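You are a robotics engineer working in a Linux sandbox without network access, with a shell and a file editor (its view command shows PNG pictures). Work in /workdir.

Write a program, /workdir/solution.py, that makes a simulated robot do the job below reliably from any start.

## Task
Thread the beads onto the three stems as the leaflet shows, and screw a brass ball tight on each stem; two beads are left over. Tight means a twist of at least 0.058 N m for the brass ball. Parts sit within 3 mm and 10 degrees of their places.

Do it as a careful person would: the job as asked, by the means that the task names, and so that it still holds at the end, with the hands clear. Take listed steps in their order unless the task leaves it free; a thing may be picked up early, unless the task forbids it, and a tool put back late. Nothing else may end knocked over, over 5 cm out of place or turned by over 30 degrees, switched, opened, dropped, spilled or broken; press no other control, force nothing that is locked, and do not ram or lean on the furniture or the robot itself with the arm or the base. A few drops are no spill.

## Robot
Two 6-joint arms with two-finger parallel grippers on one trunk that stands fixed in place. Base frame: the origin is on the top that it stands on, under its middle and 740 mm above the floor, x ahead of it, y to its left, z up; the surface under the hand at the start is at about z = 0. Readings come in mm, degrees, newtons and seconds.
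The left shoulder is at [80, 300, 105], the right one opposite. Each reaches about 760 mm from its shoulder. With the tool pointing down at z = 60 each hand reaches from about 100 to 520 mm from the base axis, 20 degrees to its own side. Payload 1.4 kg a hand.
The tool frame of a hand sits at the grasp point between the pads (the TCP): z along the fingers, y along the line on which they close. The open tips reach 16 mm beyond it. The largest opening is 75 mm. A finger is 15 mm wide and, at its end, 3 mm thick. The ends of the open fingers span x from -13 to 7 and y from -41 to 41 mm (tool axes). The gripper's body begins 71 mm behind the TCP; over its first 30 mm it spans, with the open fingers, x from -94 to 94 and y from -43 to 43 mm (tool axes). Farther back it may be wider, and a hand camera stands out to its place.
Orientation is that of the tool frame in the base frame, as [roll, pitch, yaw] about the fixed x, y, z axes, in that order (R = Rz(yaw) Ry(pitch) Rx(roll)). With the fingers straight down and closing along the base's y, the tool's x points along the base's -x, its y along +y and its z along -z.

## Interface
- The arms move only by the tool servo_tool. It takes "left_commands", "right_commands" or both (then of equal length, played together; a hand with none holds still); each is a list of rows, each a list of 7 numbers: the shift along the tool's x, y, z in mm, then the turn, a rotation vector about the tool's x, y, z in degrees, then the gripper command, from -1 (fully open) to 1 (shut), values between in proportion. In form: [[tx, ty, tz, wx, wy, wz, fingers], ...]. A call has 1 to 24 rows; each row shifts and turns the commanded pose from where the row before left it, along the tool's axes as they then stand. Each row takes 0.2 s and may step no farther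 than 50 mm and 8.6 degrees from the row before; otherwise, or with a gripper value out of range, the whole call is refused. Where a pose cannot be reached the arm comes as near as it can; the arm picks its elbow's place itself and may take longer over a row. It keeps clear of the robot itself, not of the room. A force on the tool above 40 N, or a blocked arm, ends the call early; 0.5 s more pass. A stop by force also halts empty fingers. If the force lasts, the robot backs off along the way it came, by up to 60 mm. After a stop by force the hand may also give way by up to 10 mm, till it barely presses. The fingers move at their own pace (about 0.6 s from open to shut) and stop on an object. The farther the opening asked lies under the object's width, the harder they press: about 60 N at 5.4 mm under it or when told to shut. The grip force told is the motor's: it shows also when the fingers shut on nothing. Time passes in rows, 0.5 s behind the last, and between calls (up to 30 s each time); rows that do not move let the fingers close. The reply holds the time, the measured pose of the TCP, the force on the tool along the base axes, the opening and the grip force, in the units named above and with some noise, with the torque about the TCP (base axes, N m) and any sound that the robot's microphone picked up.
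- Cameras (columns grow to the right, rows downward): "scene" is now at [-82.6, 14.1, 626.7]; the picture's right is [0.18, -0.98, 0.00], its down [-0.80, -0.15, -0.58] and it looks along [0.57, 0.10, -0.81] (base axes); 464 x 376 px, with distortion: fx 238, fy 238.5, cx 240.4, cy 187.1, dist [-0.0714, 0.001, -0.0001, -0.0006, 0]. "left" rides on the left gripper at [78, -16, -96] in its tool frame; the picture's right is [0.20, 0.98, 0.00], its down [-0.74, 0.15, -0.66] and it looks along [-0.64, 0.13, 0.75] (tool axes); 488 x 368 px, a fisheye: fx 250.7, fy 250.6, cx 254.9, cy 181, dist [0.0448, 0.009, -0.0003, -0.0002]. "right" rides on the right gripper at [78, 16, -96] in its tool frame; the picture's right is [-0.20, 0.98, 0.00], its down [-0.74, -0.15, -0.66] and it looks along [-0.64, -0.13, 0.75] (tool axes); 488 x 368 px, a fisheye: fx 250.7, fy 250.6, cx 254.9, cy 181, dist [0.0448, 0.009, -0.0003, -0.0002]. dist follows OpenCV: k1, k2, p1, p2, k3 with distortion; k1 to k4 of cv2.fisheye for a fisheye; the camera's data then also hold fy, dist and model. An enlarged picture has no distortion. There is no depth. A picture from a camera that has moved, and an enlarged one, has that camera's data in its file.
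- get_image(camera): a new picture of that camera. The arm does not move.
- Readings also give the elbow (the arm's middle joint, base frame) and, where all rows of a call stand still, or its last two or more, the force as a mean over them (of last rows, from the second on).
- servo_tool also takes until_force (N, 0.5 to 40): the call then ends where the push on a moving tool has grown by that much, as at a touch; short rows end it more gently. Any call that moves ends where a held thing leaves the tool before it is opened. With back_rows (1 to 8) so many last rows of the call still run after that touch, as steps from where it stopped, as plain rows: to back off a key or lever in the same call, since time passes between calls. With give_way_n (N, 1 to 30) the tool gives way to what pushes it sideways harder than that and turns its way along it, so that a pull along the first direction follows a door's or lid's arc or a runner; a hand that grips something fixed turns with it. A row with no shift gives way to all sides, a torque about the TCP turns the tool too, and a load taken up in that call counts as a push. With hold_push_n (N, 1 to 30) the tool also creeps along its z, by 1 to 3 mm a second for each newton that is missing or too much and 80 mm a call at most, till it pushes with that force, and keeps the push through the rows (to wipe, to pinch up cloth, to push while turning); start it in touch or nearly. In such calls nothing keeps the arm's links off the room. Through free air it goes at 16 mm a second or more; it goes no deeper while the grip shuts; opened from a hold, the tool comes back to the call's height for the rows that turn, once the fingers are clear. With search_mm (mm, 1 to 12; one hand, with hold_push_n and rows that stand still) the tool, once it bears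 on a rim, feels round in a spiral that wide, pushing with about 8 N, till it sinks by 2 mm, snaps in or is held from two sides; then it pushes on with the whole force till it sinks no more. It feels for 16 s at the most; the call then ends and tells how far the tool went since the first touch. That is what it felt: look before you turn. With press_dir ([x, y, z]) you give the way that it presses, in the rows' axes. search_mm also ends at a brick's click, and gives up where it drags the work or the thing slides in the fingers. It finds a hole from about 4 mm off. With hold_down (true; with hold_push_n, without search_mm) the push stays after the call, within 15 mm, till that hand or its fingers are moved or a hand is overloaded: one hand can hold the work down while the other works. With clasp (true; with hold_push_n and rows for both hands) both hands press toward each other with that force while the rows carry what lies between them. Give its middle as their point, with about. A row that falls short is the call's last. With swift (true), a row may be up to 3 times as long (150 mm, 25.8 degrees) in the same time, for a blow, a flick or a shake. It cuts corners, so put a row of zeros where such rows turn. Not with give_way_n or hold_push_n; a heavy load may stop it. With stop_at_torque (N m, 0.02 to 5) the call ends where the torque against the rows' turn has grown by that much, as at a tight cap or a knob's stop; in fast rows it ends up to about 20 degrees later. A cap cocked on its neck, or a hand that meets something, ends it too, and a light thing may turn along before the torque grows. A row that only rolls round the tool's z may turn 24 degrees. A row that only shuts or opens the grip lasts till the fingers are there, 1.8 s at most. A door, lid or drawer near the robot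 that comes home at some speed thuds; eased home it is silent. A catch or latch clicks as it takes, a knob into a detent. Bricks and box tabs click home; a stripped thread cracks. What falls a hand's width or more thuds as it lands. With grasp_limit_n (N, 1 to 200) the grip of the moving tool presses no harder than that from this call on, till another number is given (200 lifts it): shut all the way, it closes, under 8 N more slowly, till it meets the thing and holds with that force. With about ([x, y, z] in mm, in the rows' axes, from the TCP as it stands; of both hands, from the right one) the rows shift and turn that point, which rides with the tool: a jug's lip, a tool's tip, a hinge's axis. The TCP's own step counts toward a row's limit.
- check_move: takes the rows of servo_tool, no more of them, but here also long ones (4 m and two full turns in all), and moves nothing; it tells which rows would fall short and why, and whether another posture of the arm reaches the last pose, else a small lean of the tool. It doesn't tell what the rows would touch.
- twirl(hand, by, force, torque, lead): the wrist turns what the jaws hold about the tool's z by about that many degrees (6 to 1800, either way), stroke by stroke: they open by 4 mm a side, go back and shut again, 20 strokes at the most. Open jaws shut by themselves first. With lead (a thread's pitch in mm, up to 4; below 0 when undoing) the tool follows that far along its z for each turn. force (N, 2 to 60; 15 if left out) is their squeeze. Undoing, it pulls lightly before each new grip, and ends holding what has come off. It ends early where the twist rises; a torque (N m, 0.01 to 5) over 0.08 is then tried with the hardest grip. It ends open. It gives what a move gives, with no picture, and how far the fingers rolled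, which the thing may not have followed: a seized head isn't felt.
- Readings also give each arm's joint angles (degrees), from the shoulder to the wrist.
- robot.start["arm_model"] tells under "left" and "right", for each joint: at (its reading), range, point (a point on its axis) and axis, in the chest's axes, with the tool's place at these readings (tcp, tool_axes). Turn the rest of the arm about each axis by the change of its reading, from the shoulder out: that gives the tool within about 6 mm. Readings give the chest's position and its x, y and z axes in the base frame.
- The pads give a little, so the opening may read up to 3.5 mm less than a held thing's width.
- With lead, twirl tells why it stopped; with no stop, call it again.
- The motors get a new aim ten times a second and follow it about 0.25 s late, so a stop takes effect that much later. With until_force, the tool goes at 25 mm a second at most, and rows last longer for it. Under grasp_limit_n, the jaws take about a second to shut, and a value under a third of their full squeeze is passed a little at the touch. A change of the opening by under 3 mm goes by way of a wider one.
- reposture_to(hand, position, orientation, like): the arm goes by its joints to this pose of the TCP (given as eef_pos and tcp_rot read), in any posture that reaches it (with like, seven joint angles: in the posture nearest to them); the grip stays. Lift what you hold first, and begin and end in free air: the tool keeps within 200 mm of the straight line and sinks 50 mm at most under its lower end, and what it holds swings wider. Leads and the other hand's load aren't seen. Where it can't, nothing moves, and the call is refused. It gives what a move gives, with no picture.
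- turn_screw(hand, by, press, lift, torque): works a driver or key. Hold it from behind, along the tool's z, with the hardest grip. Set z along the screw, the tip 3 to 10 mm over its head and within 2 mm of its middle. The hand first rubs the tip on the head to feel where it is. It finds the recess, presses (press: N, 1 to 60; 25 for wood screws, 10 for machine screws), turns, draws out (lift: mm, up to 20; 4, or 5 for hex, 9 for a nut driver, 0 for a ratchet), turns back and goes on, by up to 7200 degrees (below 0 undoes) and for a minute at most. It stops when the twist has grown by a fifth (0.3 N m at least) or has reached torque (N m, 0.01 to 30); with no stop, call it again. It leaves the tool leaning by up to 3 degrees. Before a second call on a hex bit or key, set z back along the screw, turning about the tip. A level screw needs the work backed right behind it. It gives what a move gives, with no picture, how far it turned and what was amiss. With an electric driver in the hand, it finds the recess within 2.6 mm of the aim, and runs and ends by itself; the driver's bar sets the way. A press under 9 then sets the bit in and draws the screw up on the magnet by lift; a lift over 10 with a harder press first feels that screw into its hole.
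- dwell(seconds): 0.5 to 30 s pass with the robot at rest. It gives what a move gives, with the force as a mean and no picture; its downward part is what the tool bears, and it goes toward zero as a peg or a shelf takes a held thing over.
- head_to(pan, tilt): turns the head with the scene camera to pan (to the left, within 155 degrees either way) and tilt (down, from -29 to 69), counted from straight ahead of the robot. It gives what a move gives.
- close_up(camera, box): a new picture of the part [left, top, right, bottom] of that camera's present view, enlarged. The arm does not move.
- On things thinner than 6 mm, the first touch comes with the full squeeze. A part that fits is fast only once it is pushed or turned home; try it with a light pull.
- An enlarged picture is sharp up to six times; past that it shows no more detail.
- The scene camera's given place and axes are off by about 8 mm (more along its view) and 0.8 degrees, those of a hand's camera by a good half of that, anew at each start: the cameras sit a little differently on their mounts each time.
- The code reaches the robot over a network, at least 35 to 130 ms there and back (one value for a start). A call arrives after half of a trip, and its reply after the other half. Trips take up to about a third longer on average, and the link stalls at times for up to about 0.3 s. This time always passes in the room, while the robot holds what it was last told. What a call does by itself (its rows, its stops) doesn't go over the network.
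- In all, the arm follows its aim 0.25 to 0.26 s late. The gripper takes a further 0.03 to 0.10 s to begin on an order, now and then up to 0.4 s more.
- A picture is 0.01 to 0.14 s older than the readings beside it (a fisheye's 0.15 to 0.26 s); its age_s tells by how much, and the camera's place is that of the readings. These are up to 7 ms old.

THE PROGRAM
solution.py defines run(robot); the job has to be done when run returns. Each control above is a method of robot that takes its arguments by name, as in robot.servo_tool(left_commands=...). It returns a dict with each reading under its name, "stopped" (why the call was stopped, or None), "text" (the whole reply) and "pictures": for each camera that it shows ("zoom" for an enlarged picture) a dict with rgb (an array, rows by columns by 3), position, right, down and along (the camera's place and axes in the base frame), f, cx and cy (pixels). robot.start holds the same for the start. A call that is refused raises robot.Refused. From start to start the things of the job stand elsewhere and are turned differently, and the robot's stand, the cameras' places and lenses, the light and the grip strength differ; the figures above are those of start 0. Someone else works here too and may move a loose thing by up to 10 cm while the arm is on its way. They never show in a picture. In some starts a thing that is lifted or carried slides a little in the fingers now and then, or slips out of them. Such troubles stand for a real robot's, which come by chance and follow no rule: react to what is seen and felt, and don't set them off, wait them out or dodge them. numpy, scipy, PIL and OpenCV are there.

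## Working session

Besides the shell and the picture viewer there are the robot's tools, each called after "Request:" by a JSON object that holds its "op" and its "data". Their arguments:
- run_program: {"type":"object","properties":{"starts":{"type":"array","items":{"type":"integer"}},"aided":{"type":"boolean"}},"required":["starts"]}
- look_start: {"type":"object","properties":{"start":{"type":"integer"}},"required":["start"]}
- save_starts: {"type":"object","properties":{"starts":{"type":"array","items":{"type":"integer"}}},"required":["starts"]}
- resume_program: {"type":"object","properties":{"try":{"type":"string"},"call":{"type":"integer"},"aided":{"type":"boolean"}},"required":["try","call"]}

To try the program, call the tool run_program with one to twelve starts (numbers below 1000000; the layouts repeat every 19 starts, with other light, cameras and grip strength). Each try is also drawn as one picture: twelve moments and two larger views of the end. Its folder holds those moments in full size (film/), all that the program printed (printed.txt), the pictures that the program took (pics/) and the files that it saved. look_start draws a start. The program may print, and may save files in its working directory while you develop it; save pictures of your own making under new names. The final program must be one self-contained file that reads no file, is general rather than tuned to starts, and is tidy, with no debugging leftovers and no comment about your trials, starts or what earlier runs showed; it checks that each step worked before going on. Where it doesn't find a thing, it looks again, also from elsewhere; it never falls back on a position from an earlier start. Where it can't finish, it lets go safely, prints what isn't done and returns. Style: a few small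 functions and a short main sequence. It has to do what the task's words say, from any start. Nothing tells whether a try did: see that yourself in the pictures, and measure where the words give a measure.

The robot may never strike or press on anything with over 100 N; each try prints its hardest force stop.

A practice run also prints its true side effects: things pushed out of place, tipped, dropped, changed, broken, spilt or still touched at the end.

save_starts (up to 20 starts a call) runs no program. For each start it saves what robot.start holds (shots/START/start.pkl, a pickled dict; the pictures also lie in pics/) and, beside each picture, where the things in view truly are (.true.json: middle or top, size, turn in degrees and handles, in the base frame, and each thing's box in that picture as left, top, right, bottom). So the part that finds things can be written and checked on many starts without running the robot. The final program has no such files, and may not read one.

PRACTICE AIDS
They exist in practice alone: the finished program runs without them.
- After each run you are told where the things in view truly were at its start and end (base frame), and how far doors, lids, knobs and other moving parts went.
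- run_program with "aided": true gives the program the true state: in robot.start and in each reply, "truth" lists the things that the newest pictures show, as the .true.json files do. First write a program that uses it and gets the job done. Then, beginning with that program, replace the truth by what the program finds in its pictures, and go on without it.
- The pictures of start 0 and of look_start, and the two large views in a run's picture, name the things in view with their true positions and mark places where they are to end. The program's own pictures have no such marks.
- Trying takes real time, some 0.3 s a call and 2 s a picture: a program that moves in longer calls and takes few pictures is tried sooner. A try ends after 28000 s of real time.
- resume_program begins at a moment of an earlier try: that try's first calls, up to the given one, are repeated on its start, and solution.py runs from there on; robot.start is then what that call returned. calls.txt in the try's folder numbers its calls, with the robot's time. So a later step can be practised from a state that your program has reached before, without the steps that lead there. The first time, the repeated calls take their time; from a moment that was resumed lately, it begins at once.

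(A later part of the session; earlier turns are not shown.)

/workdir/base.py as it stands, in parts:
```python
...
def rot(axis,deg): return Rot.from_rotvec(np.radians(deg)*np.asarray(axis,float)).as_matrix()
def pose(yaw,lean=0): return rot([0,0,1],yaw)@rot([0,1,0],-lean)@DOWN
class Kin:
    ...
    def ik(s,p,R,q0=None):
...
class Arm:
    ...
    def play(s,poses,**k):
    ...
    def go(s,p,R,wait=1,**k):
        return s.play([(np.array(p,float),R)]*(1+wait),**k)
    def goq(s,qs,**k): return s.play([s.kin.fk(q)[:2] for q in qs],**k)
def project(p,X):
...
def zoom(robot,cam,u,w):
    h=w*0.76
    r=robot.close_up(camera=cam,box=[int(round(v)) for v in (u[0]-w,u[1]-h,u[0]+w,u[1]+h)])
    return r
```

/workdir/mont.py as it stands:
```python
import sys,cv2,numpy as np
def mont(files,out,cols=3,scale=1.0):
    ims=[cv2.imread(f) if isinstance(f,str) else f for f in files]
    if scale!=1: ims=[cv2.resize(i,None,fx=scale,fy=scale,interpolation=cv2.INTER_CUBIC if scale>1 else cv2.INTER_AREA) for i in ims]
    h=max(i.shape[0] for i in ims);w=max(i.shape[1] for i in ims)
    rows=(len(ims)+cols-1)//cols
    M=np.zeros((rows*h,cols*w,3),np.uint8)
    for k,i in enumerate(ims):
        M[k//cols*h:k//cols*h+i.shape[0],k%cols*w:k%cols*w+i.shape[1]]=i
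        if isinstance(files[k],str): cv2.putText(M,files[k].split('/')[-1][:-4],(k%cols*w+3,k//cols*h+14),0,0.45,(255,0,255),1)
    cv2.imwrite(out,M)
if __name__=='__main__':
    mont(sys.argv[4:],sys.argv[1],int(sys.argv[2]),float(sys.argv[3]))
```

Request:
{"op": "run_program", "data": {"starts": [0]}}

```text
start 0: the program ran to its end; ended at 39 s after 52 calls; force stops 0; side effects: none; picture: runs/006_start0/film.png
truly, at the start (base frame, mm): orange disc bead middle [255.0, 145.0, 18.0], turned -90.0 degrees; teal round bead middle [179.0, -167.0, 9.0], turned 103.0 degrees; yellow barrel bead middle [449.0, -285.0, 25.0], turned 148.0 degrees; white round bead middle [398.0, -245.0, 21.0], turned -123.0 degrees; red double-cone bead middle [294.0, 108.0, 22.0], turned -169.0 degrees; blue barrel bead middle [308.0, -180.0, 25.0], turned -90.0 degrees; white cube bead middle [312.0, 286.0, 8.0], turned 131.0 degrees; red round bead middle [231.0, 204.0, 21.0], turned -177.0 degrees; teal barrel bead middle [225.0, -233.0, 25.0], turned 24.0 degrees; yellow double-cone bead middle [394.0, 156.0, 22.0], turned 9.0 degrees; teal disc bead middle [343.0, -275.0, 18.0], turned -115.0 degrees; blue cube bead middle [335.0, 176.0, 20.0], turned -101.0 degrees; yellow round bead middle [278.0, -237.0, 21.0], turned 23.0 degrees; white disc bead middle [361.0, -180.0, 18.0], turned -90.0 degrees; orange round bead middle [363.0, 241.0, 21.0], turned -86.0 degrees; brass ball middle [188.0, -47.0, 13.0], turned 0.0 degrees
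truly, at the end (base frame, mm): orange disc bead middle [255.0, 145.0, 18.0], turned -90.0 degrees; teal round bead middle [179.0, -167.0, 9.0], turned 103.0 degrees; yellow barrel bead middle [449.0, -285.0, 25.0], turned 148.0 degrees; white round bead middle [398.0, -245.0, 21.0], turned -123.0 degrees; red double-cone bead middle [294.0, 108.0, 22.0], turned -169.0 degrees; blue barrel bead middle [308.0, -180.0, 25.0], turned -90.0 degrees; teal barrel bead middle [225.0, -233.0, 25.0], turned 24.0 degrees; yellow double-cone bead middle [394.0, 156.0, 22.0], turned 9.0 degrees; teal disc bead middle [343.0, -275.0, 18.0], turned -115.0 degrees; yellow round bead middle [278.0, -237.0, 21.0], turned 23.0 degrees; white disc bead middle [361.0, -180.0, 18.0], turned -90.0 degrees; brass ball middle [188.0, -47.0, 13.0], turned 0.0 degrees; brass ball middle [479.0, 32.0, 25.0], turned -119.0 degrees; brass ball middle [212.0, 72.0, 13.0], turned -115.0 degrees; teal double-cone bead middle [255.0, 90.0, 22.0], turned -90.0 degrees; three-stem base middle [315.0, -45.0, 79.0], turned -90.0 degrees
 -0.87  0.87 -1.09 -0.93 -0.95] [-0.01 -0.05 -0.03  0.03  0.07  0.02] [ 1.3 -0.7  0.5]
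-0.75 [-0.75 -0.75  0.75 -0.75 -0.75 -0.75] [-0.8  -0.8   0.81 -1.   -0.81 -0.93] [ 0.01  0.01 -0.1   0.01  0.08  0.03] [0.6 1.7 0. ]
-0.5 [-0.5 -0.5  0.5 -0.5 -0.5 -0.5] [-0.8  -0.8   0.81 -1.   -0.81 -0.93] [ 0.01  0.01 -0.1   0.01  0.08  0.03] [-0.1  1.  -1. ]
-0.25 [-0.25 -0.25  0.25 -0.25 -0.25 -0.25] [-0.85 -0.78  0.79 -0.99 -0.92 -0.97] [-0.03  0.04 -0.02  0.03 -0.03 -0.01] [-2.5  1.8 -1.8]
0.0 [ 0. -0.  0. -0.  0.  0.] [-0.5  -0.83  0.85 -0.93 -0.71 -0.65] [ 0.01 -0.02  0.04 -0.01 -0.02  0.02] [-2.7  3.3 -2.6]
0.25 [ 0.25  0.25 -0.25  0.25  0.25  0.25] [-0.38 -0.67  0.79 -0.75 -0.64 -0.54] [-0.07 -0.05 -0.02  0.07 -0.05 -0.08] [-4.1  4.  -2.9]
0.5 [ 0.5  0.5 -0.5  0.5  0.5  0.5] [-0.34 -0.21  0.72 -0.34 -0.47 -0.33] [-0.03  0.1  -0.09  0.07  0.02  0.03] [-4.4  4.6 -5.2]
0.75 [ 0.75  0.75 -0.75  0.75  0.75  0.75] [ 0.19  0.02  0.6  -0.   -0.08 -0.22] [ 0.    0.04 -0.01  0.01  0.02  0.04] [-4.3  5.2 -4.5]
1.0 [ 1.  1. -1.  1.  1.  1.] [0.44 0.11 0.45 0.12 0.24 0.21] [ 0.05  0.13 -0.06  0.04  0.04 -0.03] [-4.6  4.5 -5.8]
1.25 [ 1.25  1.25 -1.25  1.25  1.25  1.25] [0.7  0.32 0.25 0.38 0.54 0.46] [-0.08  0.03 -0.06 -0.01 -0.06 -0.08] [-4.8  4.1 -5.5]
1.5 [ 1.5  1.5 -1.5  1.5  1.5  1.5] [ 1.17  0.9  -0.29  0.68  1.    0.9 ] [0.09 0.02 0.   0.   0.09 0.07] [-5.2  3.6 -4.3]
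1.75 [ 1.75  1.75 -1.75  1.75  1.75  1.75] [ 1.2   0.89 -0.28  0.79  1.04  1.03] [ 0.02  0.    0.01  0.    0.03 -0.01] [-3.6  4.3 -3.9]
2.0 [ 2.  2. -2.  2.  2.  2.] [ 1.44  1.16 -0.51  1.13  1.33  1.25] [ 0.06 -0.03  0.08 -0.06  0.03  0.01] [-5.1  3.9 -5.1]
3.4352211952209473 taken
1.716130256652832 5.60 times; it has an f, cx and cy of its own {'position': array([180.5, 132.5, 242.4]), 'right': array([ 0.57,  0.82, -0.09]), 'down': array([ 0.39, -0.17,  0.9 ]), 'along': array([ 0.72, -0.55, -0.42]), 'f': 1404.4, 'cx': 360.9, 'cy': 458.9, 'age_s': 0.235}
1.9686424732208252 5.36 times; it has an f, cx and cy of its own {'position': array([180.5, 132.5, 242.4]), 'right': array([ 0.57,  0.82, -0.09]), 'down': array([ 0.39, -0.17,  0.9 ]), 'along': array([ 0.72, -0.55, -0.42]), 'f': 1343.0, 'cx': 616.4, 'cy': 318.5, 'age_s': 0.238}
1.573594570159912 1.98 times; it has an f, cx and cy of its own {'position': array([180.5, 132.5, 242.4]), 'right': array([ 0.57,  0.82, -0.09]), 'down': array([ 0.39, -0.17,  0.9 ]), 'along': array([ 0.72, -0.55, -0.42]), 'f': 495.2, 'cx': 375.4, 'cy': 436.7, 'age_s': 0.218}
```

```bash
cd /workdir; cat runs/006*/printed.txt | cut -c1-400 | head -48; ls runs/006*/pics/*.png; python3 mont.py v/a.png 4 1.0 $(ls runs/006*/pics/*.png | tail -n +4)
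```

```text
0.25 [ 0.25  0.25 -0.25  0.25  0.25  0.25] [-0.28  0.96 -1.22  1.04  0.22  0.86] [-0.07  0.08 -0.03  0.06  0.02  0.03] [ 5.4 -1.1  3. ]
0.5 [ 0.5  0.5 -0.5  0.5  0.5  0.5] [-0.22  0.9  -1.08  0.94  0.34  0.92] [-0.01  0.02  0.02 -0.04  0.03 -0.01] [ 5.5 -0.1  4.1]
0.75 [ 0.75  0.75 -0.75  0.75  0.75  0.75] [ 0.28  0.9  -1.05  0.92  0.31  0.83] [-0.01  0.01  0.04 -0.06 -0.09 -0.11] [2.6 0.9 1.5]
1.0 [ 1.  1. -1.  1.  1.  1.] [ 0.32  0.98 -1.1   1.    0.33  0.86] [ 0.03 -0.01 -0.01  0.01  0.03 -0.08] [1.6 0.9 0.1]
1.25 [ 1.25  1.25 -1.25  1.25  1.25  1.25] [ 0.66  0.97 -1.12  1.01  0.44  0.91] [-0.02 -0.02 -0.03  0.02 -0.06 -0.03] [-1.6  2.4 -0.8]
1.5 [ 1.5  1.5 -1.5  1.5  1.5  1.5] [ 0.87  0.95 -1.1   0.97  0.77  1.01] [-0.01 -0.04 -0.   -0.01 -0.04  0.08] [-0.7  3.4 -1.1]
1.75 [ 1.75  1.75 -1.75  1.75  1.75  1.75] [ 0.96  1.13 -1.12  1.    0.76  0.9 ] [-0.03  0.05 -0.02  0.02 -0.04 -0.04] [-3.   3.6 -2.8]
2.0 [ 2.  2. -2.  2.  2.  2.] [ 1.53  1.32 -1.11  1.08  1.2   1.34] [ 0.04  0.03 -0.02 -0.11 -0.    0.11] [-3.8  4.2 -2.5]
1.75 [ 1.75  1.75 -1.75  1.75  1.75  1.75] [ 1.58  1.33 -1.12  1.35  1.35  1.39] [-0.01 -0.05  0.08 -0.03  0.04  0.05] [-1.8  1.4 -2.2]
1.5 [ 1.5  1.5 -1.5  1.5  1.5  1.5] [ 1.42  1.35 -1.13  1.36  1.23  1.33] [ 0.03 -0.04  0.06 -0.02  0.03 -0.01] [-1.2  0.2 -1.5]
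1.25 [ 1.25  1.25 -1.25  1.25  1.25  1.25] [ 1.41  1.37 -1.15  1.36  1.23  1.32] [ 0.02 -0.02  0.04 -0.02  0.02 -0.02] [-2.4 -0.2 -1.7]
1.0 [ 1.  1. -1.  1.  1.  1.] [ 1.31  1.37 -1.18  1.38  1.23  1.32] [ 0.12  0.09 -0.08  0.    0.02 -0.01] [ 2.3 -2.1  0.9]
0.75 [ 0.75  0.75 -0.75  0.75  0.75  0.75] [ 1.31  1.37 -1.18  1.38  1.23  1.32] [ 0.02  0.09 -0.08  0.    0.02 -0.01] [ 1.7 -1.5  1.1]
0.5 [ 0.5  0.5 -0.5  0.5  0.5  0.5] [ 0.97  1.3  -1.1   1.3   1.11  1.29] [-0.01  0.01 -0.01  0.02  0.01  0.05] [ 2.6 -3.2  1.3]
0.25 [ 0.25  0.25 -0.25  0.25  0.25  0.25] [ 0.98  1.29 -1.13  1.14  1.09  1.3 ] [-0.01  0.   -0.04 -0.05 -0.01  0.06] [ 4.8 -3.4  4. ]
0.0 [ 0. -0.  0. -0.  0.  0.] [ 0.86  1.18 -1.16  0.97  0.99  1.  ] [ 0.08 -0.   -0.07  0.09 -0.02  0.06] [ 4.  -4.3  4.2]
-0.25 [-0.25 -0.25  0.25 -0.25 -0.25 -0.25] [ 0.27  0.75 -0.75  0.66  0.43  0.53] [-0.01  0.07 -0.06  0.07  0.02 -0.  ] [ 4.5 -5.2  3.5]
-0.5 [-0.5 -0.5  0.5 -0.5 -0.5 -0.5] [ 0.29  0.72 -0.69  0.54  0.39  0.45] [ 0.    0.03  0.    0.05 -0.01  0.02] [ 4.6 -4.2  4.1]
-0.75 [-0.75 -0.75  0.75 -0.75 -0.75 -0.75] [-0.46  0.48 -0.4   0.25 -0.18 -0.07] [-0.05 -0.   -0.01 -0.04  0.02 -0.01] [ 5.9 -3.9  3.2]
-1.0 [-1. -1.  1. -1. -1. -1.] [-0.44  0.02  0.06 -0.15 -0.25 -0.13] [-0.02 -0.06  0.05 -0.03  0.05  0.04] [ 5.  -4.6  3.6]
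-1.25 [-1.25 -1.25  1.25 -1.25 -1.25 -1.25] [-0.55  0.04  0.04 -0.23 -0.41 -0.33] [-0.03  0.06  0.03  0.08 -0.02 -0.07] [ 5.1 -2.9  4.1]
-1.5 [-1.5 -1.5  1.5 -1.5 -1.5 -1.5] [-0.72 -0.11  0.16 -0.29 -0.47 -0.5 ] [-0.01  0.   -0.04  0.02  0.02 -0.03] [ 3.8 -5.1  3.9]
-1.75 [-1.75 -1.75  1.75 -1.75 -1.75 -1.75] [-1.01 -0.9   0.87 -0.97 -0.83 -0.65] [ 0.   -0.08  0.06 -0.05  0.07  0.12] [ 4.7 -3.1  3.3]
-2.0 [-2. -2.  2. -2. -2. -2.] [-1.16 -0.84  0.8  -1.03 -1.04 -0.99] [ 0.05  0.08 -0.01  0.09 -0.04 -0.02] [ 3.9 -4.3  3.7]
-1.75 [-1.75 -1.75  1.75 -1.75 -1.75 -1.75] [-1.16 -0.84  0.82 -1.05 -1.04 -0.99] [ 0.05  0.08 -0.08  0.06 -0.04 -0.02] [ 5.3 -3.8  4. ]
-1.5 [-1.5 -1.5  1.5 -1.5 -1.5 -1.5] [-1.18 -0.85  0.85 -1.07 -1.04 -1.01] [ 0.03 -0.03 -0.05  0.04 -0.05  0.06] [ 1.4 -2.   1.1]
-1.25 [-1.25 -1.25  1.25 -1.25 -1.25 -1.25] [-1.02 -0.87  0.87 -1.09 -0.93 -0.95] [-0.01 -0.05 -0.03  0.03  0.07  0.02] [1.2 0.  0.6]
-1.0 [-1. -1.  1. -1. -1. -1.] [-1.02 -0.87  0.87 -1.09 -0.93 -0.95] [-0.01 -0.05 -0.03  0.03  0.07  0.02] [ 1.3 -0.7  0.5]
-0.75 [-0.75 -0.75  0.75 -0.75 -0.75 -0.75] [-0.8  -0.8   0.81 -1.   -0.81 -0.93] [ 0.01  0.01 -0.1   0.01  0.08  0.03] [0.6 1.7 0. ]
-0.5 [-0.5 -0.5  0.5 -0.5 -0.5 -0.5] [-0.8  -0.8   0.81 -1.   -0.81 -0.93] [ 0.01  0.01 -0.1   0.01  0.08  0.03] [-0.1  1.  -1. ]
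-0.25 [-0.25 -0.25  0.25 -0.25 -0.25 -0.25] [-0.85 -0.78  0.79 -0.99 -0.92 -0.97] [-0.03  0.04 -0.02  0.03 -0.03 -0.01] [-2.5  1.8 -1.8]
0.0 [ 0. -0.  0. -0.  0.  0.] [-0.5  -0.83  0.85 -0.93 -0.71 -0.65] [ 0.01 -0.02  0.04 -0.01 -0.02  0.02] [-2.7  3.3 -2.6]
0.25 [ 0.25  0.25 -0.25  0.25  0.25  0.25] [-0.38 -0.67  0.79 -0.75 -0.64 -0.54] [-0.07 -0.05 -0.02  0.07 -0.05 -0.08] [-4.1  4.  -2.9]
0.5 [ 0.5  0.5 -0.5  0.5  0.5  0.5] [-0.34 -0.21  0.72 -0.34 -0.47 -0.33] [-0.03  0.1  -0.09  0.07  0.02  0.03] [-4.4  4.6 -5.2]
0.75 [ 0.75  0.75 -0.75  0.75  0.75  0.75] [ 0.19  0.02  0.6  -0.   -0.08 -0.22] [ 0.    0.04 -0.01  0.01  0.02  0.04] [-4.3  5.2 -4.5]
1.0 [ 1.  1. -1.  1.  1.  1.] [0.44 0.11 0.45 0.12 0.24 0.21] [ 0.05  0.13 -0.06  0.04  0.04 -0.03] [-4.6  4.5 -5.8]
1.25 [ 1.25  1.25 -1.25  1.25  1.25  1.25] [0.7  0.32 0.25 0.38 0.54 0.46] [-0.08  0.03 -0.06 -0.01 -0.06 -0.08] [-4.8  4.1 -5.5]
1.5 [ 1.5  1.5 -1.5  1.5  1.5  1.5] [ 1.17  0.9  -0.29  0.68  1.    0.9 ] [0.09 0.02 0.   0.   0.09 0.07] [-5.2  3.6 -4.3]
1.75 [ 1.75  1.75 -1.75  1.75  1.75  1.75] [ 1.2   0.89 -0.28  0.79  1.04  1.03] [ 0.02  0.    0.01  0.    0.03 -0.01] [-3.6  4.3 -3.9]
2.0 [ 2.  2. -2.  2.  2.  2.] [ 1.44  1.16 -0.51  1.13  1.33  1.25] [ 0.06 -0.03  0.08 -0.06  0.03  0.01] [-5.1  3.9 -5.1]
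3.4352211952209473 taken
1.716130256652832 5.60 times; it has an f, cx and cy of its own {'position': array([180.5, 132.5, 242.4]), 'right': array([ 0.57,  0.82, -0.09]), 'down': array([ 0.39, -0.17,  0.9 ]), 'along': array([ 0.72, -0.55, -0.42]), 'f': 1404.4, 'cx': 360.9, 'cy': 458.9, 'age_s': 0.235}
1.9686424732208252 5.36 times; it has an f, cx and cy of its own {'position': array([180.5, 132.5, 242.4]), 'right': array([ 0.57,  0.82, -0.09]), 'down': array([ 0.39, -0.17,  0.9 ]), 'along': array([ 0.72, -0.55, -0.42]), 'f': 1343.0, 'cx': 616.4, 'cy': 318.5, 'age_s': 0.238}
1.573594570159912 1.98 times; it has an f, cx and cy of its own {'position': array([180.5, 132.5, 242.4]), 'right': array([ 0.57,  0.82, -0.09]), 'down': array([ 0.39, -0.17,  0.9 ]), 'along': array([ 0.72, -0.55, -0.42]), 'f': 495.2, 'cx': 375.4, 'cy': 436.7, 'age_s': 0.218}
runs/006_start0/pics/000_left.png
runs/006_start0/pics/000_right.png
runs/006_start0/pics/000_scene.png
runs/006_start0/pics/049_left.png
runs/006_start0/pics/050_zoom.png
runs/006_start0/pics/051_zoom.png
runs/006_start0/pics/052_zoom.png
runs/006_start0/pics/056_left.png
runs/006_start0/pics/057_zoom.png
runs/006_start0/pics/058_zoom.png
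runs/006_start0/pics/059_scene.png
```

View /workdir/v/a.png

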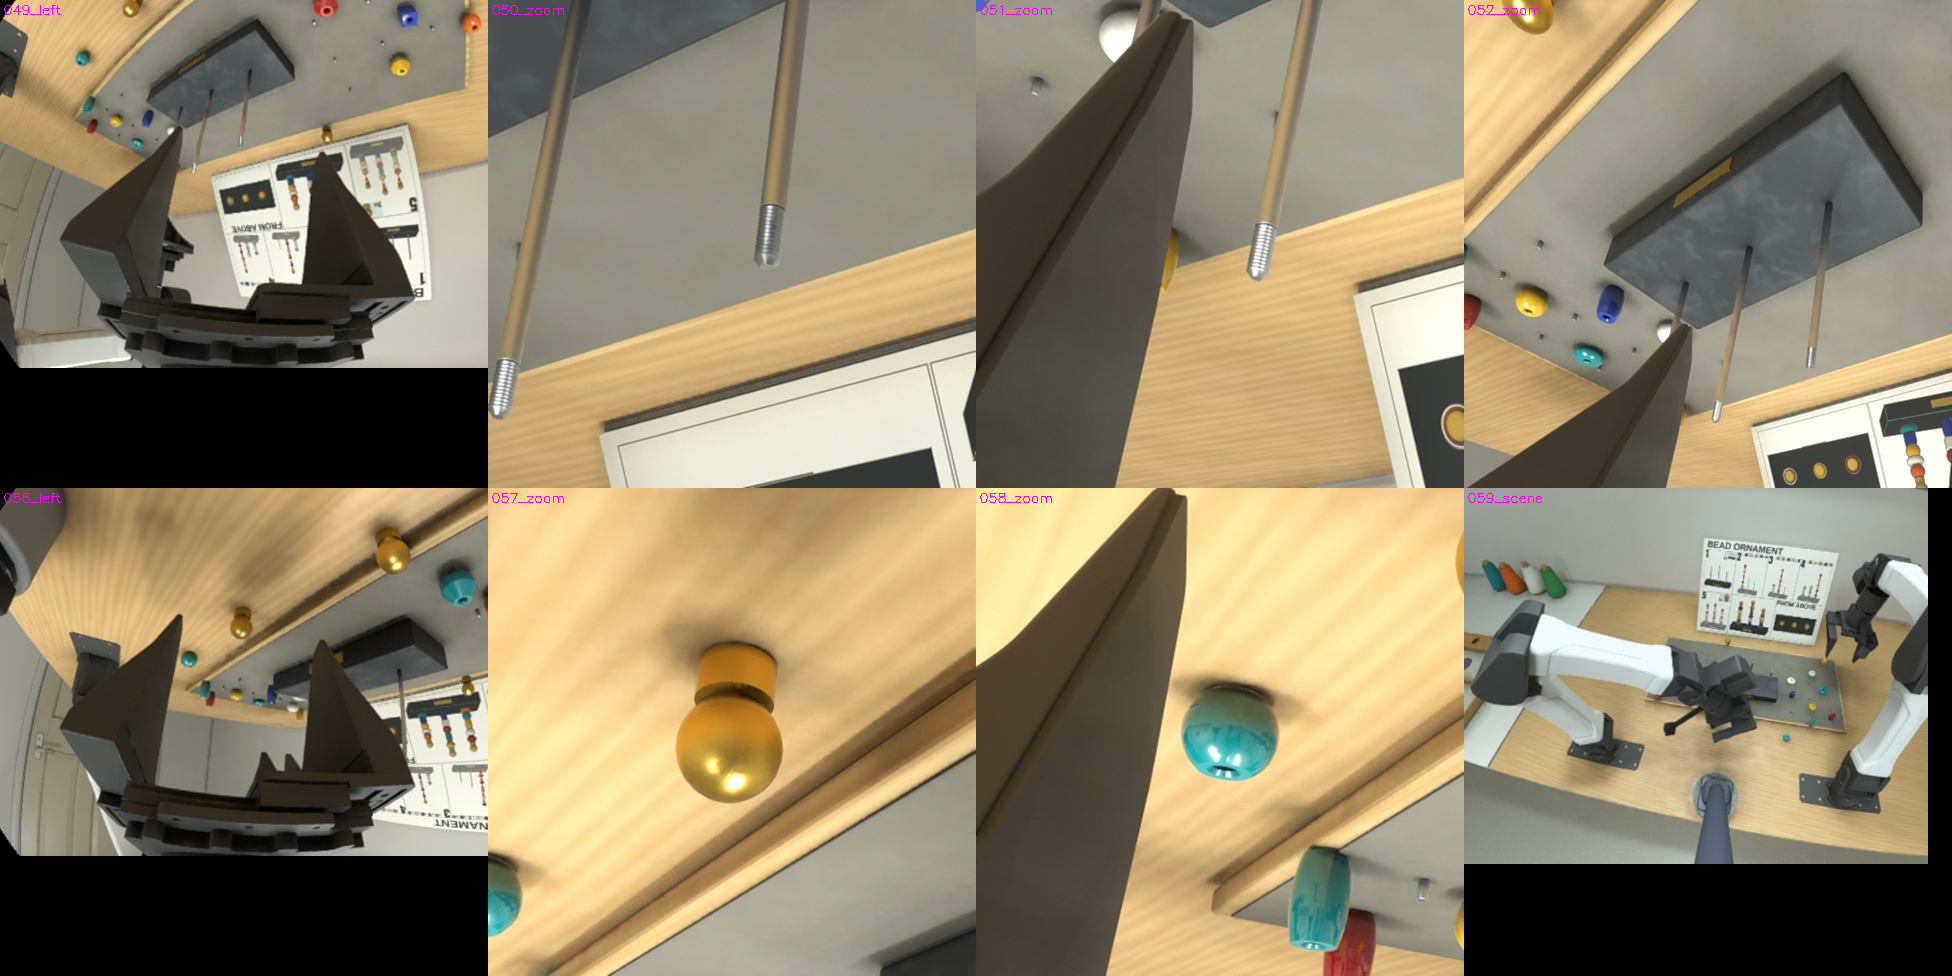

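```bash
cd /workdir; cat > devlog.py <<'E'
# ---- practice-only recording wrapper ----
import builtins as _b, pickle as _pk, time as _t, traceback as _tb
_out=None
def print(*a,**k):
    global _out
    if _out is None: _out=open('log.txt','w')
    _b.print(*a,**k,file=_out);_out.flush()
class _Rec:
    def __init__(s,r):
        s._r=r;s.start=r.start;s.Refused=r.Refused;s.n=0;s.f=open('calls.pkl','wb');s._put('start',{},r.start)
    def _put(s,name,k,r):
        d={a:b for a,b in r.items() if a!='pictures'}
        d['pictures']={c:{a:b for a,b in p.items() if a!='rgb'} for c,p in r.get('pictures',{}).items()}
        _pk.dump((s.n,name,k,d),s.f);s.f.flush()
    def __getattr__(s,name):
        f=getattr(s._r,name)
        def g(**k):
            r=f(**k);s.n+=1;s._put(name,k,r);return r
        return g
_run=run
def run(robot):
    global REC
    t=_t.time();REC=_Rec(robot)
    try: _run(REC)
    except Exception: print(_tb.format_exc());_b.print(_tb.format_exc()[-600:])
    _b.print('real s',round(_t.time()-t),_t.strftime('%H:%M:%S'))
E
cat > load.py <<'E'
import pickle,glob,cv2,numpy as np,os
def calls(run):
    out=[]
    with open(run+'/calls.pkl','rb') as f:
        while True:
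            try: out.append(pickle.load(f))
            except Exception: break
    return out
def pics(run):
    """list of pictures (with rgb, reply, args) in call order"""
    files={}
    C=calls(run);out=[]
    allf=sorted(glob.glob(run+'/pics/*.png'),key=lambda f:int(os.path.basename(f).split('_')[0]))
    later=[f for f in allf if not os.path.basename(f).startswith('000_')]
    k=0
    for n,name,a,r in C:
        for c,p in r['pictures'].items():
            p=dict(p)
            if name=='start': f=f'{run}/pics/000_{c}.png'
            else: f=later[k];k+=1
            p.update(file=f,n=n,cam=a.get('camera',c),reply=r,args=a,kind=c);out.append(p)
    return out
def rgb(p):
    if 'rgb' not in p: p['rgb']=cv2.imread(p['file'])[...,::-1].copy()
    return p
E
cat base.py > solution.py; cat >> solution.py <<'E'
def run(robot):
    L=Arm(robot,'left');R=Arm(robot,'right')
    for A,s in ((L,1),(R,-1)):
        A.play([(np.array([330,s*300,170.]),pose(0,10))]+[(np.array([60+270*np.cos(a),s*(300+270*np.sin(a)),220.]),pose(s*np.degrees(a),20)) for a in np.radians([20,40,60,60])])
    robot.head_to(pan=0,tilt=58)
    p=robot.get_image(camera='scene')['pictures']['scene']
    for x in (190,400):
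        for y in (330,0,-330):
            c=project(p,[[x+a,y+b,10] for a in (-125,125) for b in (-185,185)])
            r=robot.close_up(camera='scene',box=[int(v) for v in (*c.min(0),*c.max(0))])
E
cat devlog.py >> solution.py
```

```text
(no output)
```

Request:
{"op": "run_program", "data": {"starts": [20,33,30], "aided": true}}

```text
start 20: the program ran to its end; ended at 8 s after 10 calls; force stops 0; side effects: none; picture: runs/007_start20/film.png
truly, at the start (base frame, mm): orange disc bead middle [255.0, 245.0, 18.0], turned -90.0 degrees; teal round bead middle [206.0, 8.0, 9.0], turned 123.0 degrees; yellow barrel bead middle [368.0, -184.0, 25.0], turned -73.0 degrees; white round bead middle [361.0, -135.0, 21.0], turned -90.0 degrees; red double-cone bead middle [308.0, 190.0, 22.0], turned -90.0 degrees; blue barrel bead middle [308.0, -80.0, 25.0], turned -90.0 degrees; white cube bead middle [314.0, 367.0, 8.0], turned -169.0 degrees; red round bead middle [243.0, 384.0, 9.0], turned 101.0 degrees; teal barrel bead middle [233.0, -130.0, 25.0], turned -11.0 degrees; yellow double-cone bead middle [389.0, 217.0, 22.0], turned 89.0 degrees; teal disc bead middle [308.0, -190.0, 18.0], turned -90.0 degrees; blue cube bead middle [286.0, 283.0, 20.0], turned -142.0 degrees; yellow round bead middle [308.0, -135.0, 21.0], turned -90.0 degrees; white disc bead middle [361.0, -80.0, 18.0], turned -90.0 degrees; orange round bead middle [388.0, 378.0, 9.0], turned 18.0 degrees; brass ball middle [254.0, 8.0, 25.0], turned -6.0 degrees
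truly, at the end (base frame, mm): orange disc bead middle [255.0, 245.0, 18.0], turned -90.0 degrees; teal round bead middle [206.0, 8.0, 9.0], turned 123.0 degrees; yellow barrel bead middle [368.0, -184.0, 25.0], turned -73.0 degrees; white round bead middle [361.0, -135.0, 21.0], turned -90.0 degrees; red double-cone bead middle [308.0, 190.0, 22.0], turned -90.0 degrees; blue barrel bead middle [308.0, -80.0, 25.0], turned -90.0 degrees; white cube bead middle [314.0, 367.0, 8.0], turned -169.0 degrees; red round bead middle [243.0, 384.0, 9.0], turned 101.0 degrees; teal barrel bead middle [233.0, -130.0, 25.0], turned -11.0 degrees; yellow double-cone bead middle [389.0, 217.0, 22.0], turned 89.0 degrees; teal disc bead middle [308.0, -190.0, 18.0], turned -90.0 degrees; blue cube bead middle [286.0, 283.0, 20.0], turned -142.0 degrees; yellow round bead middle [308.0, -135.0, 21.0], turned -90.0 degrees; white disc bead middle [361.0, -80.0, 18.0], turned -90.0 degrees; orange round bead middle [388.0, 378.0, 9.0], turned 18.0 degrees; brass ball middle [254.0, 8.0, 25.0], turned -6.0 degrees
real s 13 05:51:45

start 33: the program ran to its end; ended at 8 s after 10 calls; force stops 0; side effects: none; picture: runs/007_start33/film.png
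truly, at the start (base frame, mm): orange disc bead middle [255.0, 45.0, 18.0], turned -90.0 degrees; teal round bead middle [189.0, -291.0, 10.0], turned 136.0 degrees; yellow barrel bead middle [410.0, -443.0, 13.0], turned -121.0 degrees; white round bead middle [416.0, -344.0, 21.0], turned -3.0 degrees; red double-cone bead middle [308.0, -10.0, 22.0], turned -90.0 degrees; blue barrel bead middle [308.0, -280.0, 25.0], turned -90.0 degrees; white cube bead middle [308.0, 100.0, 20.0], turned -90.0 degrees; red round bead middle [255.0, 100.0, 21.0], turned -90.0 degrees; teal barrel bead middle [194.0, -342.0, 8.0], turned 87.0 degrees; yellow double-cone bead middle [468.0, 48.0, 22.0], turned 130.0 degrees; teal disc bead middle [272.0, -430.0, 18.0], turned -106.0 degrees; blue cube bead middle [308.0, 45.0, 20.0], turned -90.0 degrees; yellow round bead middle [308.0, -335.0, 21.0], turned -90.0 degrees; white disc bead middle [416.0, -256.0, 18.0], turned -166.0 degrees; orange round bead middle [346.0, 218.0, 9.0], turned 25.0 degrees; brass ball middle [393.0, 95.0, 25.0], turned 18.0 degrees
truly, at the end (base frame, mm): orange disc bead middle [255.0, 45.0, 18.0], turned -90.0 degrees; teal round bead middle [189.0, -291.0, 10.0], turned 136.0 degrees; yellow barrel bead middle [410.0, -443.0, 13.0], turned -121.0 degrees; white round bead middle [416.0, -344.0, 21.0], turned -3.0 degrees; red double-cone bead middle [308.0, -10.0, 22.0], turned -90.0 degrees; blue barrel bead middle [308.0, -280.0, 25.0], turned -90.0 degrees; white cube bead middle [308.0, 100.0, 20.0], turned -90.0 degrees; red round bead middle [255.0, 100.0, 21.0], turned -90.0 degrees; teal barrel bead middle [194.0, -342.0, 8.0], turned 87.0 degrees; yellow double-cone bead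 middle [468.0, 48.0, 22.0], turned 130.0 degrees; teal disc bead middle [272.0, -430.0, 18.0], turned -106.0 degrees; blue cube bead middle [308.0, 45.0, 20.0], turned -90.0 degrees; yellow round bead middle [308.0, -335.0, 21.0], turned -90.0 degrees; white disc bead middle [416.0, -256.0, 18.0], turned -166.0 degrees; orange round bead middle [346.0, 218.0, 9.0], turned 25.0 degrees; brass ball middle [393.0, 95.0, 25.0], turned 18.0 degrees
real s 14 05:51:46

start 30: the program ran to its end; ended at 8 s after 10 calls; force stops 0; side effects: none; picture: runs/007_start30/film.png
truly, at the start (base frame, mm): orange disc bead middle [212.0, 96.0, 11.0], turned -68.0 degrees; teal round bead middle [230.0, -221.0, 21.0], turned -180.0 degrees; yellow barrel bead middle [405.0, -400.0, 8.0], turned -176.0 degrees; white round bead middle [439.0, -316.0, 21.0], turned -38.0 degrees; red double-cone bead middle [308.0, 40.0, 22.0], turned -90.0 degrees; blue barrel bead middle [308.0, -230.0, 25.0], turned -90.0 degrees; white cube bead middle [308.0, 150.0, 20.0], turned -90.0 degrees; red round bead middle [275.0, 192.0, 21.0], turned -49.0 degrees; teal barrel bead middle [255.0, -285.0, 25.0], turned -90.0 degrees; yellow double-cone bead middle [432.0, 87.0, 22.0], turned -92.0 degrees; teal disc bead middle [282.0, -398.0, 6.0], turned -75.0 degrees; blue cube bead middle [334.0, 103.0, 20.0], turned -94.0 degrees; yellow round bead middle [340.0, -291.0, 21.0], turned 156.0 degrees; white disc bead middle [420.0, -257.0, 18.0], turned 2.0 degrees; orange round bead middle [404.0, 141.0, 21.0], turned 60.0 degrees; brass ball middle [208.0, -97.0, 13.0], turned -152.0 degrees
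truly, at the end (base frame, mm): orange disc bead middle [212.0, 96.0, 11.0], turned -68.0 degrees; teal round bead middle [230.0, -221.0, 21.0], turned -180.0 degrees; yellow barrel bead middle [405.0, -400.0, 8.0], turned -176.0 degrees; white round bead middle [439.0, -316.0, 21.0], turned -38.0 degrees; red double-cone bead middle [308.0, 40.0, 22.0], turned -90.0 degrees; blue barrel bead middle [308.0, -230.0, 25.0], turned -90.0 degrees; white cube bead middle [308.0, 150.0, 20.0], turned -90.0 degrees; red round bead middle [275.0, 192.0, 21.0], turned -49.0 degrees; teal barrel bead middle [255.0, -285.0, 25.0], turned -90.0 degrees; yellow double-cone bead middle [432.0, 87.0, 22.0], turned -92.0 degrees; teal disc bead middle [282.0, -398.0, 6.0], turned -75.0 degrees; blue cube bead middle [334.0, 103.0, 20.0], turned -94.0 degrees; yellow round bead middle [340.0, -291.0, 21.0], turned 156.0 degrees; white disc bead middle [420.0, -257.0, 18.0], turned 2.0 degrees; orange round bead middle [404.0, 141.0, 21.0], turned 60.0 degrees; brass ball middle [208.0, -97.0, 13.0], turned -152.0 degrees
real s 15 05:51:49
```

```bash
cd /workdir; python3 mont.py v/a.png 4 1.0 $(ls runs/007_start33/pics/*.png | tail -n +4) runs/007_start20/pics/*_scene.png; python3 - <<'E'
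from load import *
for r in sorted(glob.glob('runs/007*')):
    T={}
    for p in pics(r):
        for t in p['reply'].get('truth',[]): T[t['name']+str(t['centre'])]=t
    print(r,len(T))
    for t in T.values():
        if 'bead' not in t['name']: print('  ',t)
print(p['reply'].keys())
E
```

```text
runs/007_start20 16
   {'name': 'brass ball', 'centre': [254.0, 8.0, 25.0], 'size': [18.0, 18.0, 26.0], 'yaw': -6.0, 'tilt': 0, 'foot_top_z': [12.0, 38.0]}
runs/007_start30 16
   {'name': 'brass ball', 'centre': [208.0, -97.0, 13.0], 'size': [18.0, 18.0, 26.0], 'yaw': -152.0, 'tilt': 0, 'foot_top_z': [0.0, 26.0]}
runs/007_start33 16
   {'name': 'brass ball', 'centre': [393.0, 95.0, 25.0], 'size': [18.0, 18.0, 26.0], 'yaw': 18.0, 'tilt': 0, 'foot_top_z': [12.0, 38.0]}
dict_keys(['stopped', 'text', '3.65 times; it has an f, cx and cy of its own', 'truth', 'pictures'])
```

View /workdir/v/a.png

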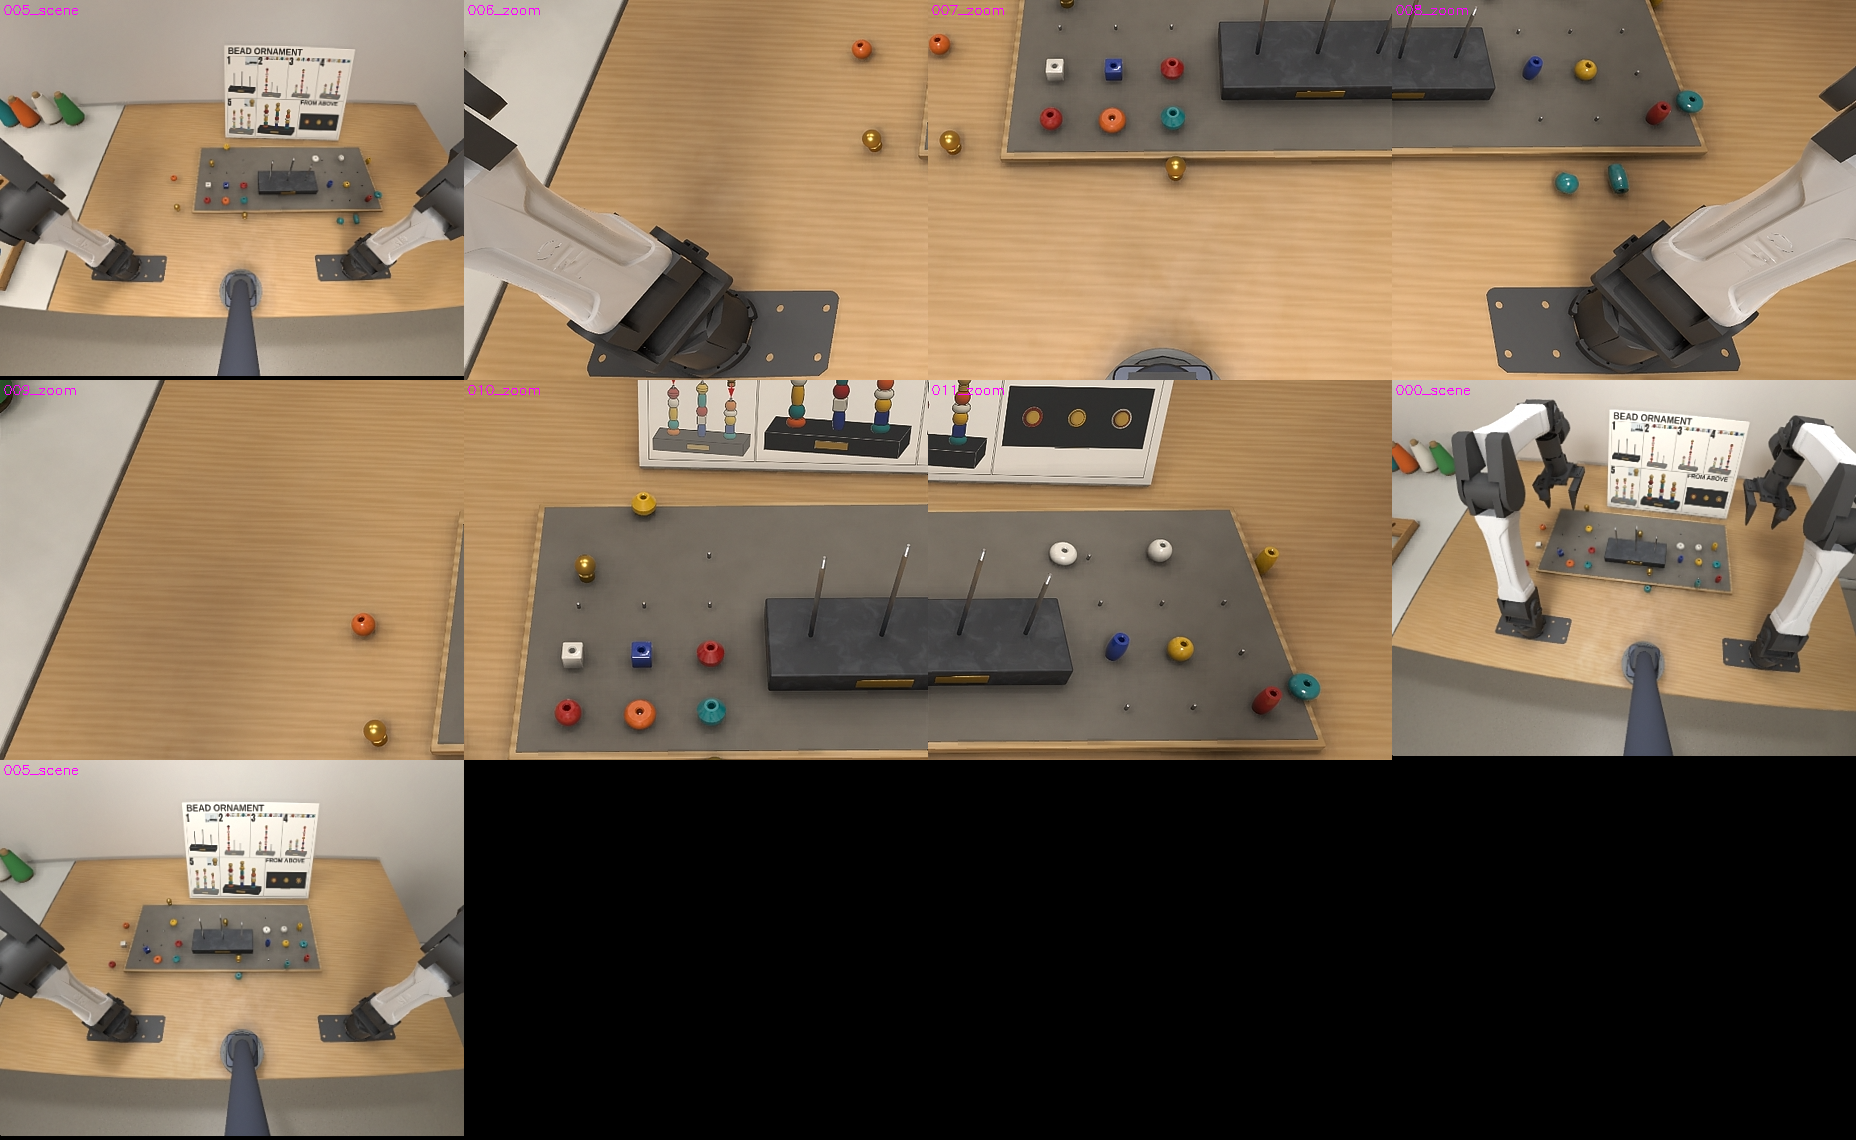

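```bash
cd /workdir; cat base.py > solution.py; cat >> solution.py <<'E'
def jgo(A,p,R,wait=2):
    q1,e=A.kin.ik(np.array(p,float),R,A.q)
    q0=A.kin.ik(A.cp,A.cR,A.q)[0]
    n=int(np.abs(q1-q0).max()/6)+1
    print(q1,e)
    A.goq([q0+(q1-q0)*(i+1)/n for i in range(n)]+[q1]*wait)
def run(robot):
    L=Arm(robot,'left');R=Arm(robot,'right')
    jgo(L,[330,250,250],pose(-20,40))
    v=np.array([383,60,-330.]);v/=np.linalg.norm(v)
    z=np.array([0,-1,0.]);z-=v*(z@v);z/=np.linalg.norm(z)
    for g,phi in ((-1,0),(-1,90),(1,90),(1,0)):
        x=rot(z,phi)@np.cross(v,z)
        if np.cross(v,z)[2]>0: x=rot(z,-phi)@-np.cross(v,z)
        L.grip=g
        jgo(L,[300,74,297],np.c_[x,np.cross(z,x),z],4)
        p=robot.get_image(camera='scene')['pictures']['scene']
        zoom(robot,'scene',project(p,L.p-60*z),80)
        zoom(robot,'scene',project(p,L.p-20*z),39)
    p=robot.get_image(camera='left')['pictures']['left']
    for g in (1,0,-0.4):
        L.grip=g;L.go(L.cp,L.cR,4)
        p=robot.get_image(camera='left')['pictures']['left']
        zoom(robot,'left',project(p,L.p+10*L.R[:,2]),42 if g==1 else 70)
    L.grip=-1
    jgo(L,[300,200,230],pose(-30,40))
    for A,s in ((L,1),(R,-1)):
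        for P,yaw,lean in (([300,-45+s*100,200],-s*50,30),([230,-45+s*20,200],-s*10,20),([330,-45+s*110,190],-s*90,30),([250,-45+s*60,120],-s*40,30)):
            jgo(A,P,pose(yaw,lean))
            p=robot.get_image(camera=A.side)['pictures'][A.side]
            c=project(p,[[315+a,-45+b,z] for a,b,z in [(a,b,z) for a in (-45,45) for b in (-100,100) for z in (12,32)]+[(0,b,150) for b in (-60,0,60)]])
            lo=np.maximum(c.min(0)-5,0);hi=np.minimum(c.max(0)+5,[488,368])
            robot.close_up(camera=A.side,box=[int(v) for v in (*lo,*hi)])
        jgo(A,[250,s*100,200],pose(-s*30,30))
        jgo(A,[300,s*300,200],pose(0,30))
E
cat devlog.py >> solution.py
```

```text
(no output)
```

Request:
{"op": "run_program", "data": {"starts": [19], "aided": true}}

```text
start 19: the program ran to its end; ended at 64 s after 56 calls; force stops 0; side effects: none; picture: runs/008_start19/film.png
truly, at the start (base frame, mm): orange disc bead middle [255.0, 145.0, 18.0], turned -90.0 degrees; teal round bead middle [179.0, -167.0, 9.0], turned 103.0 degrees; yellow barrel bead middle [449.0, -285.0, 25.0], turned 148.0 degrees; white round bead middle [398.0, -245.0, 21.0], turned -123.0 degrees; red double-cone bead middle [294.0, 108.0, 22.0], turned -169.0 degrees; blue barrel bead middle [308.0, -180.0, 25.0], turned -90.0 degrees; white cube bead middle [312.0, 286.0, 8.0], turned 131.0 degrees; red round bead middle [231.0, 204.0, 21.0], turned -177.0 degrees; teal barrel bead middle [225.0, -233.0, 25.0], turned 24.0 degrees; yellow double-cone bead middle [394.0, 156.0, 22.0], turned 9.0 degrees; teal disc bead middle [343.0, -275.0, 18.0], turned -115.0 degrees; blue cube bead middle [335.0, 176.0, 20.0], turned -101.0 degrees; yellow round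 bead middle [278.0, -237.0, 21.0], turned 23.0 degrees; white disc bead middle [361.0, -180.0, 18.0], turned -90.0 degrees; orange round bead middle [363.0, 241.0, 21.0], turned -86.0 degrees; brass ball middle [188.0, -47.0, 13.0], turned 0.0 degrees
truly, at the end (base frame, mm): orange disc bead middle [255.0, 145.0, 18.0], turned -90.0 degrees; teal round bead middle [179.0, -167.0, 9.0], turned 103.0 degrees; yellow barrel bead middle [449.0, -285.0, 25.0], turned 148.0 degrees; white round bead middle [398.0, -245.0, 21.0], turned -123.0 degrees; red double-cone bead middle [294.0, 108.0, 22.0], turned -169.0 degrees; blue barrel bead middle [308.0, -180.0, 25.0], turned -90.0 degrees; white cube bead middle [312.0, 286.0, 8.0], turned 131.0 degrees; red round bead middle [231.0, 204.0, 21.0], turned -177.0 degrees; teal barrel bead middle [225.0, -233.0, 25.0], turned 24.0 degrees; yellow double-cone bead middle [394.0, 156.0, 22.0], turned 9.0 degrees; teal disc bead middle [343.0, -275.0, 18.0], turned -115.0 degrees; blue cube bead middle [335.0, 176.0, 20.0], turned -101.0 degrees; yellow round bead middle [278.0, -237.0, 21.0], turned 23.0 degrees; white disc bead middle [361.0, -180.0, 18.0], turned -90.0 degrees; orange round bead middle [363.0, 241.0, 21.0], turned -86.0 degrees; brass ball middle [188.0, -47.0, 13.0], turned 0.0 degrees
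real s 93 05:54:23
```

```bash
cd /workdir; cat runs/008*/log.txt;  python3 - <<'E'
from load import *
from mont import mont
for r in sorted(glob.glob('runs/008*')):
    T={}
    P=pics(r)
    for p in P:
        for t in p['reply'].get('truth',[]): T[t['name']+str(t['centre'])]=t
    for t in T.values():
        if 'bead' not in t['name']: print('  ',t)
    Z=[p['file'] for p in P if p['kind']=='zoom']
    mont(Z[:11],'v/a.png',4);mont(Z[11:],'v/b.png',4)
E
```

```text
[  7.08 -20.16  98.05  62.84  81.74  -9.98] 0.0007011979176354544
[ 13.49 -18.33 120.98   0.94  19.13  27.68] 3.887272080519274e-05
[ 18.99 -32.21 130.58   2.33  24.51 -59.21] 0.0006226237400710488
[ 18.99 -32.21 130.58   2.33  24.51 -59.21] 0.0002521564877223584
[ 13.49 -18.33 120.98   0.94  19.13  27.68] 7.707733563363371e-05
[ 19.75 -25.02 105.81  59.67  83.44  -7.89] 0.0002014016601522173
[44.93 -0.77 90.5  60.36 87.47 -4.4 ] 0.00010577567410751697
[ 64.36  19.04  64.04  84.95 106.14  52.65] 8.819543253722363e-06
[ 35.14   9.14  80.74  71.75  65.87 -50.91] 0.0007044333123076285
[ 58.73  -1.63 109.49  43.48  99.24  16.36] 3.493226820301637e-05
[ 49.61 -14.18 101.83  63.81  99.66  17.14] 0.0013919729846350037
[  0.   -22.47 107.48  64.99  90.    -0.01] 0.0018501363742302601
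[ 29.74 -12.05 100.21  63.4   80.03 -17.74] 5.951377051059043e-06
[ 56.34  -0.01  86.7   79.2  104.33  44.55] 9.901185215838762e-06
[ 20.33   1.8   88.28  78.58  62.04 -66.84] 4.827713464445832e-06
[ 46.89 -17.96 123.09  45.06  93.44   5.97] 5.478891330312763e-05
[ 49.61 -14.17 101.82  63.81  99.66  17.14] 0.00040741715980630033
[  0.01 -22.46 107.47  64.98  90.01   0.  ] 0.0016458795668086168
   {'name': 'brass ball', 'centre': [188.0, -47.0, 13.0], 'size': [18.0, 18.0, 26.0], 'yaw': 0.0, 'tilt': 0, 'foot_top_z': [0.0, 26.0]}
```

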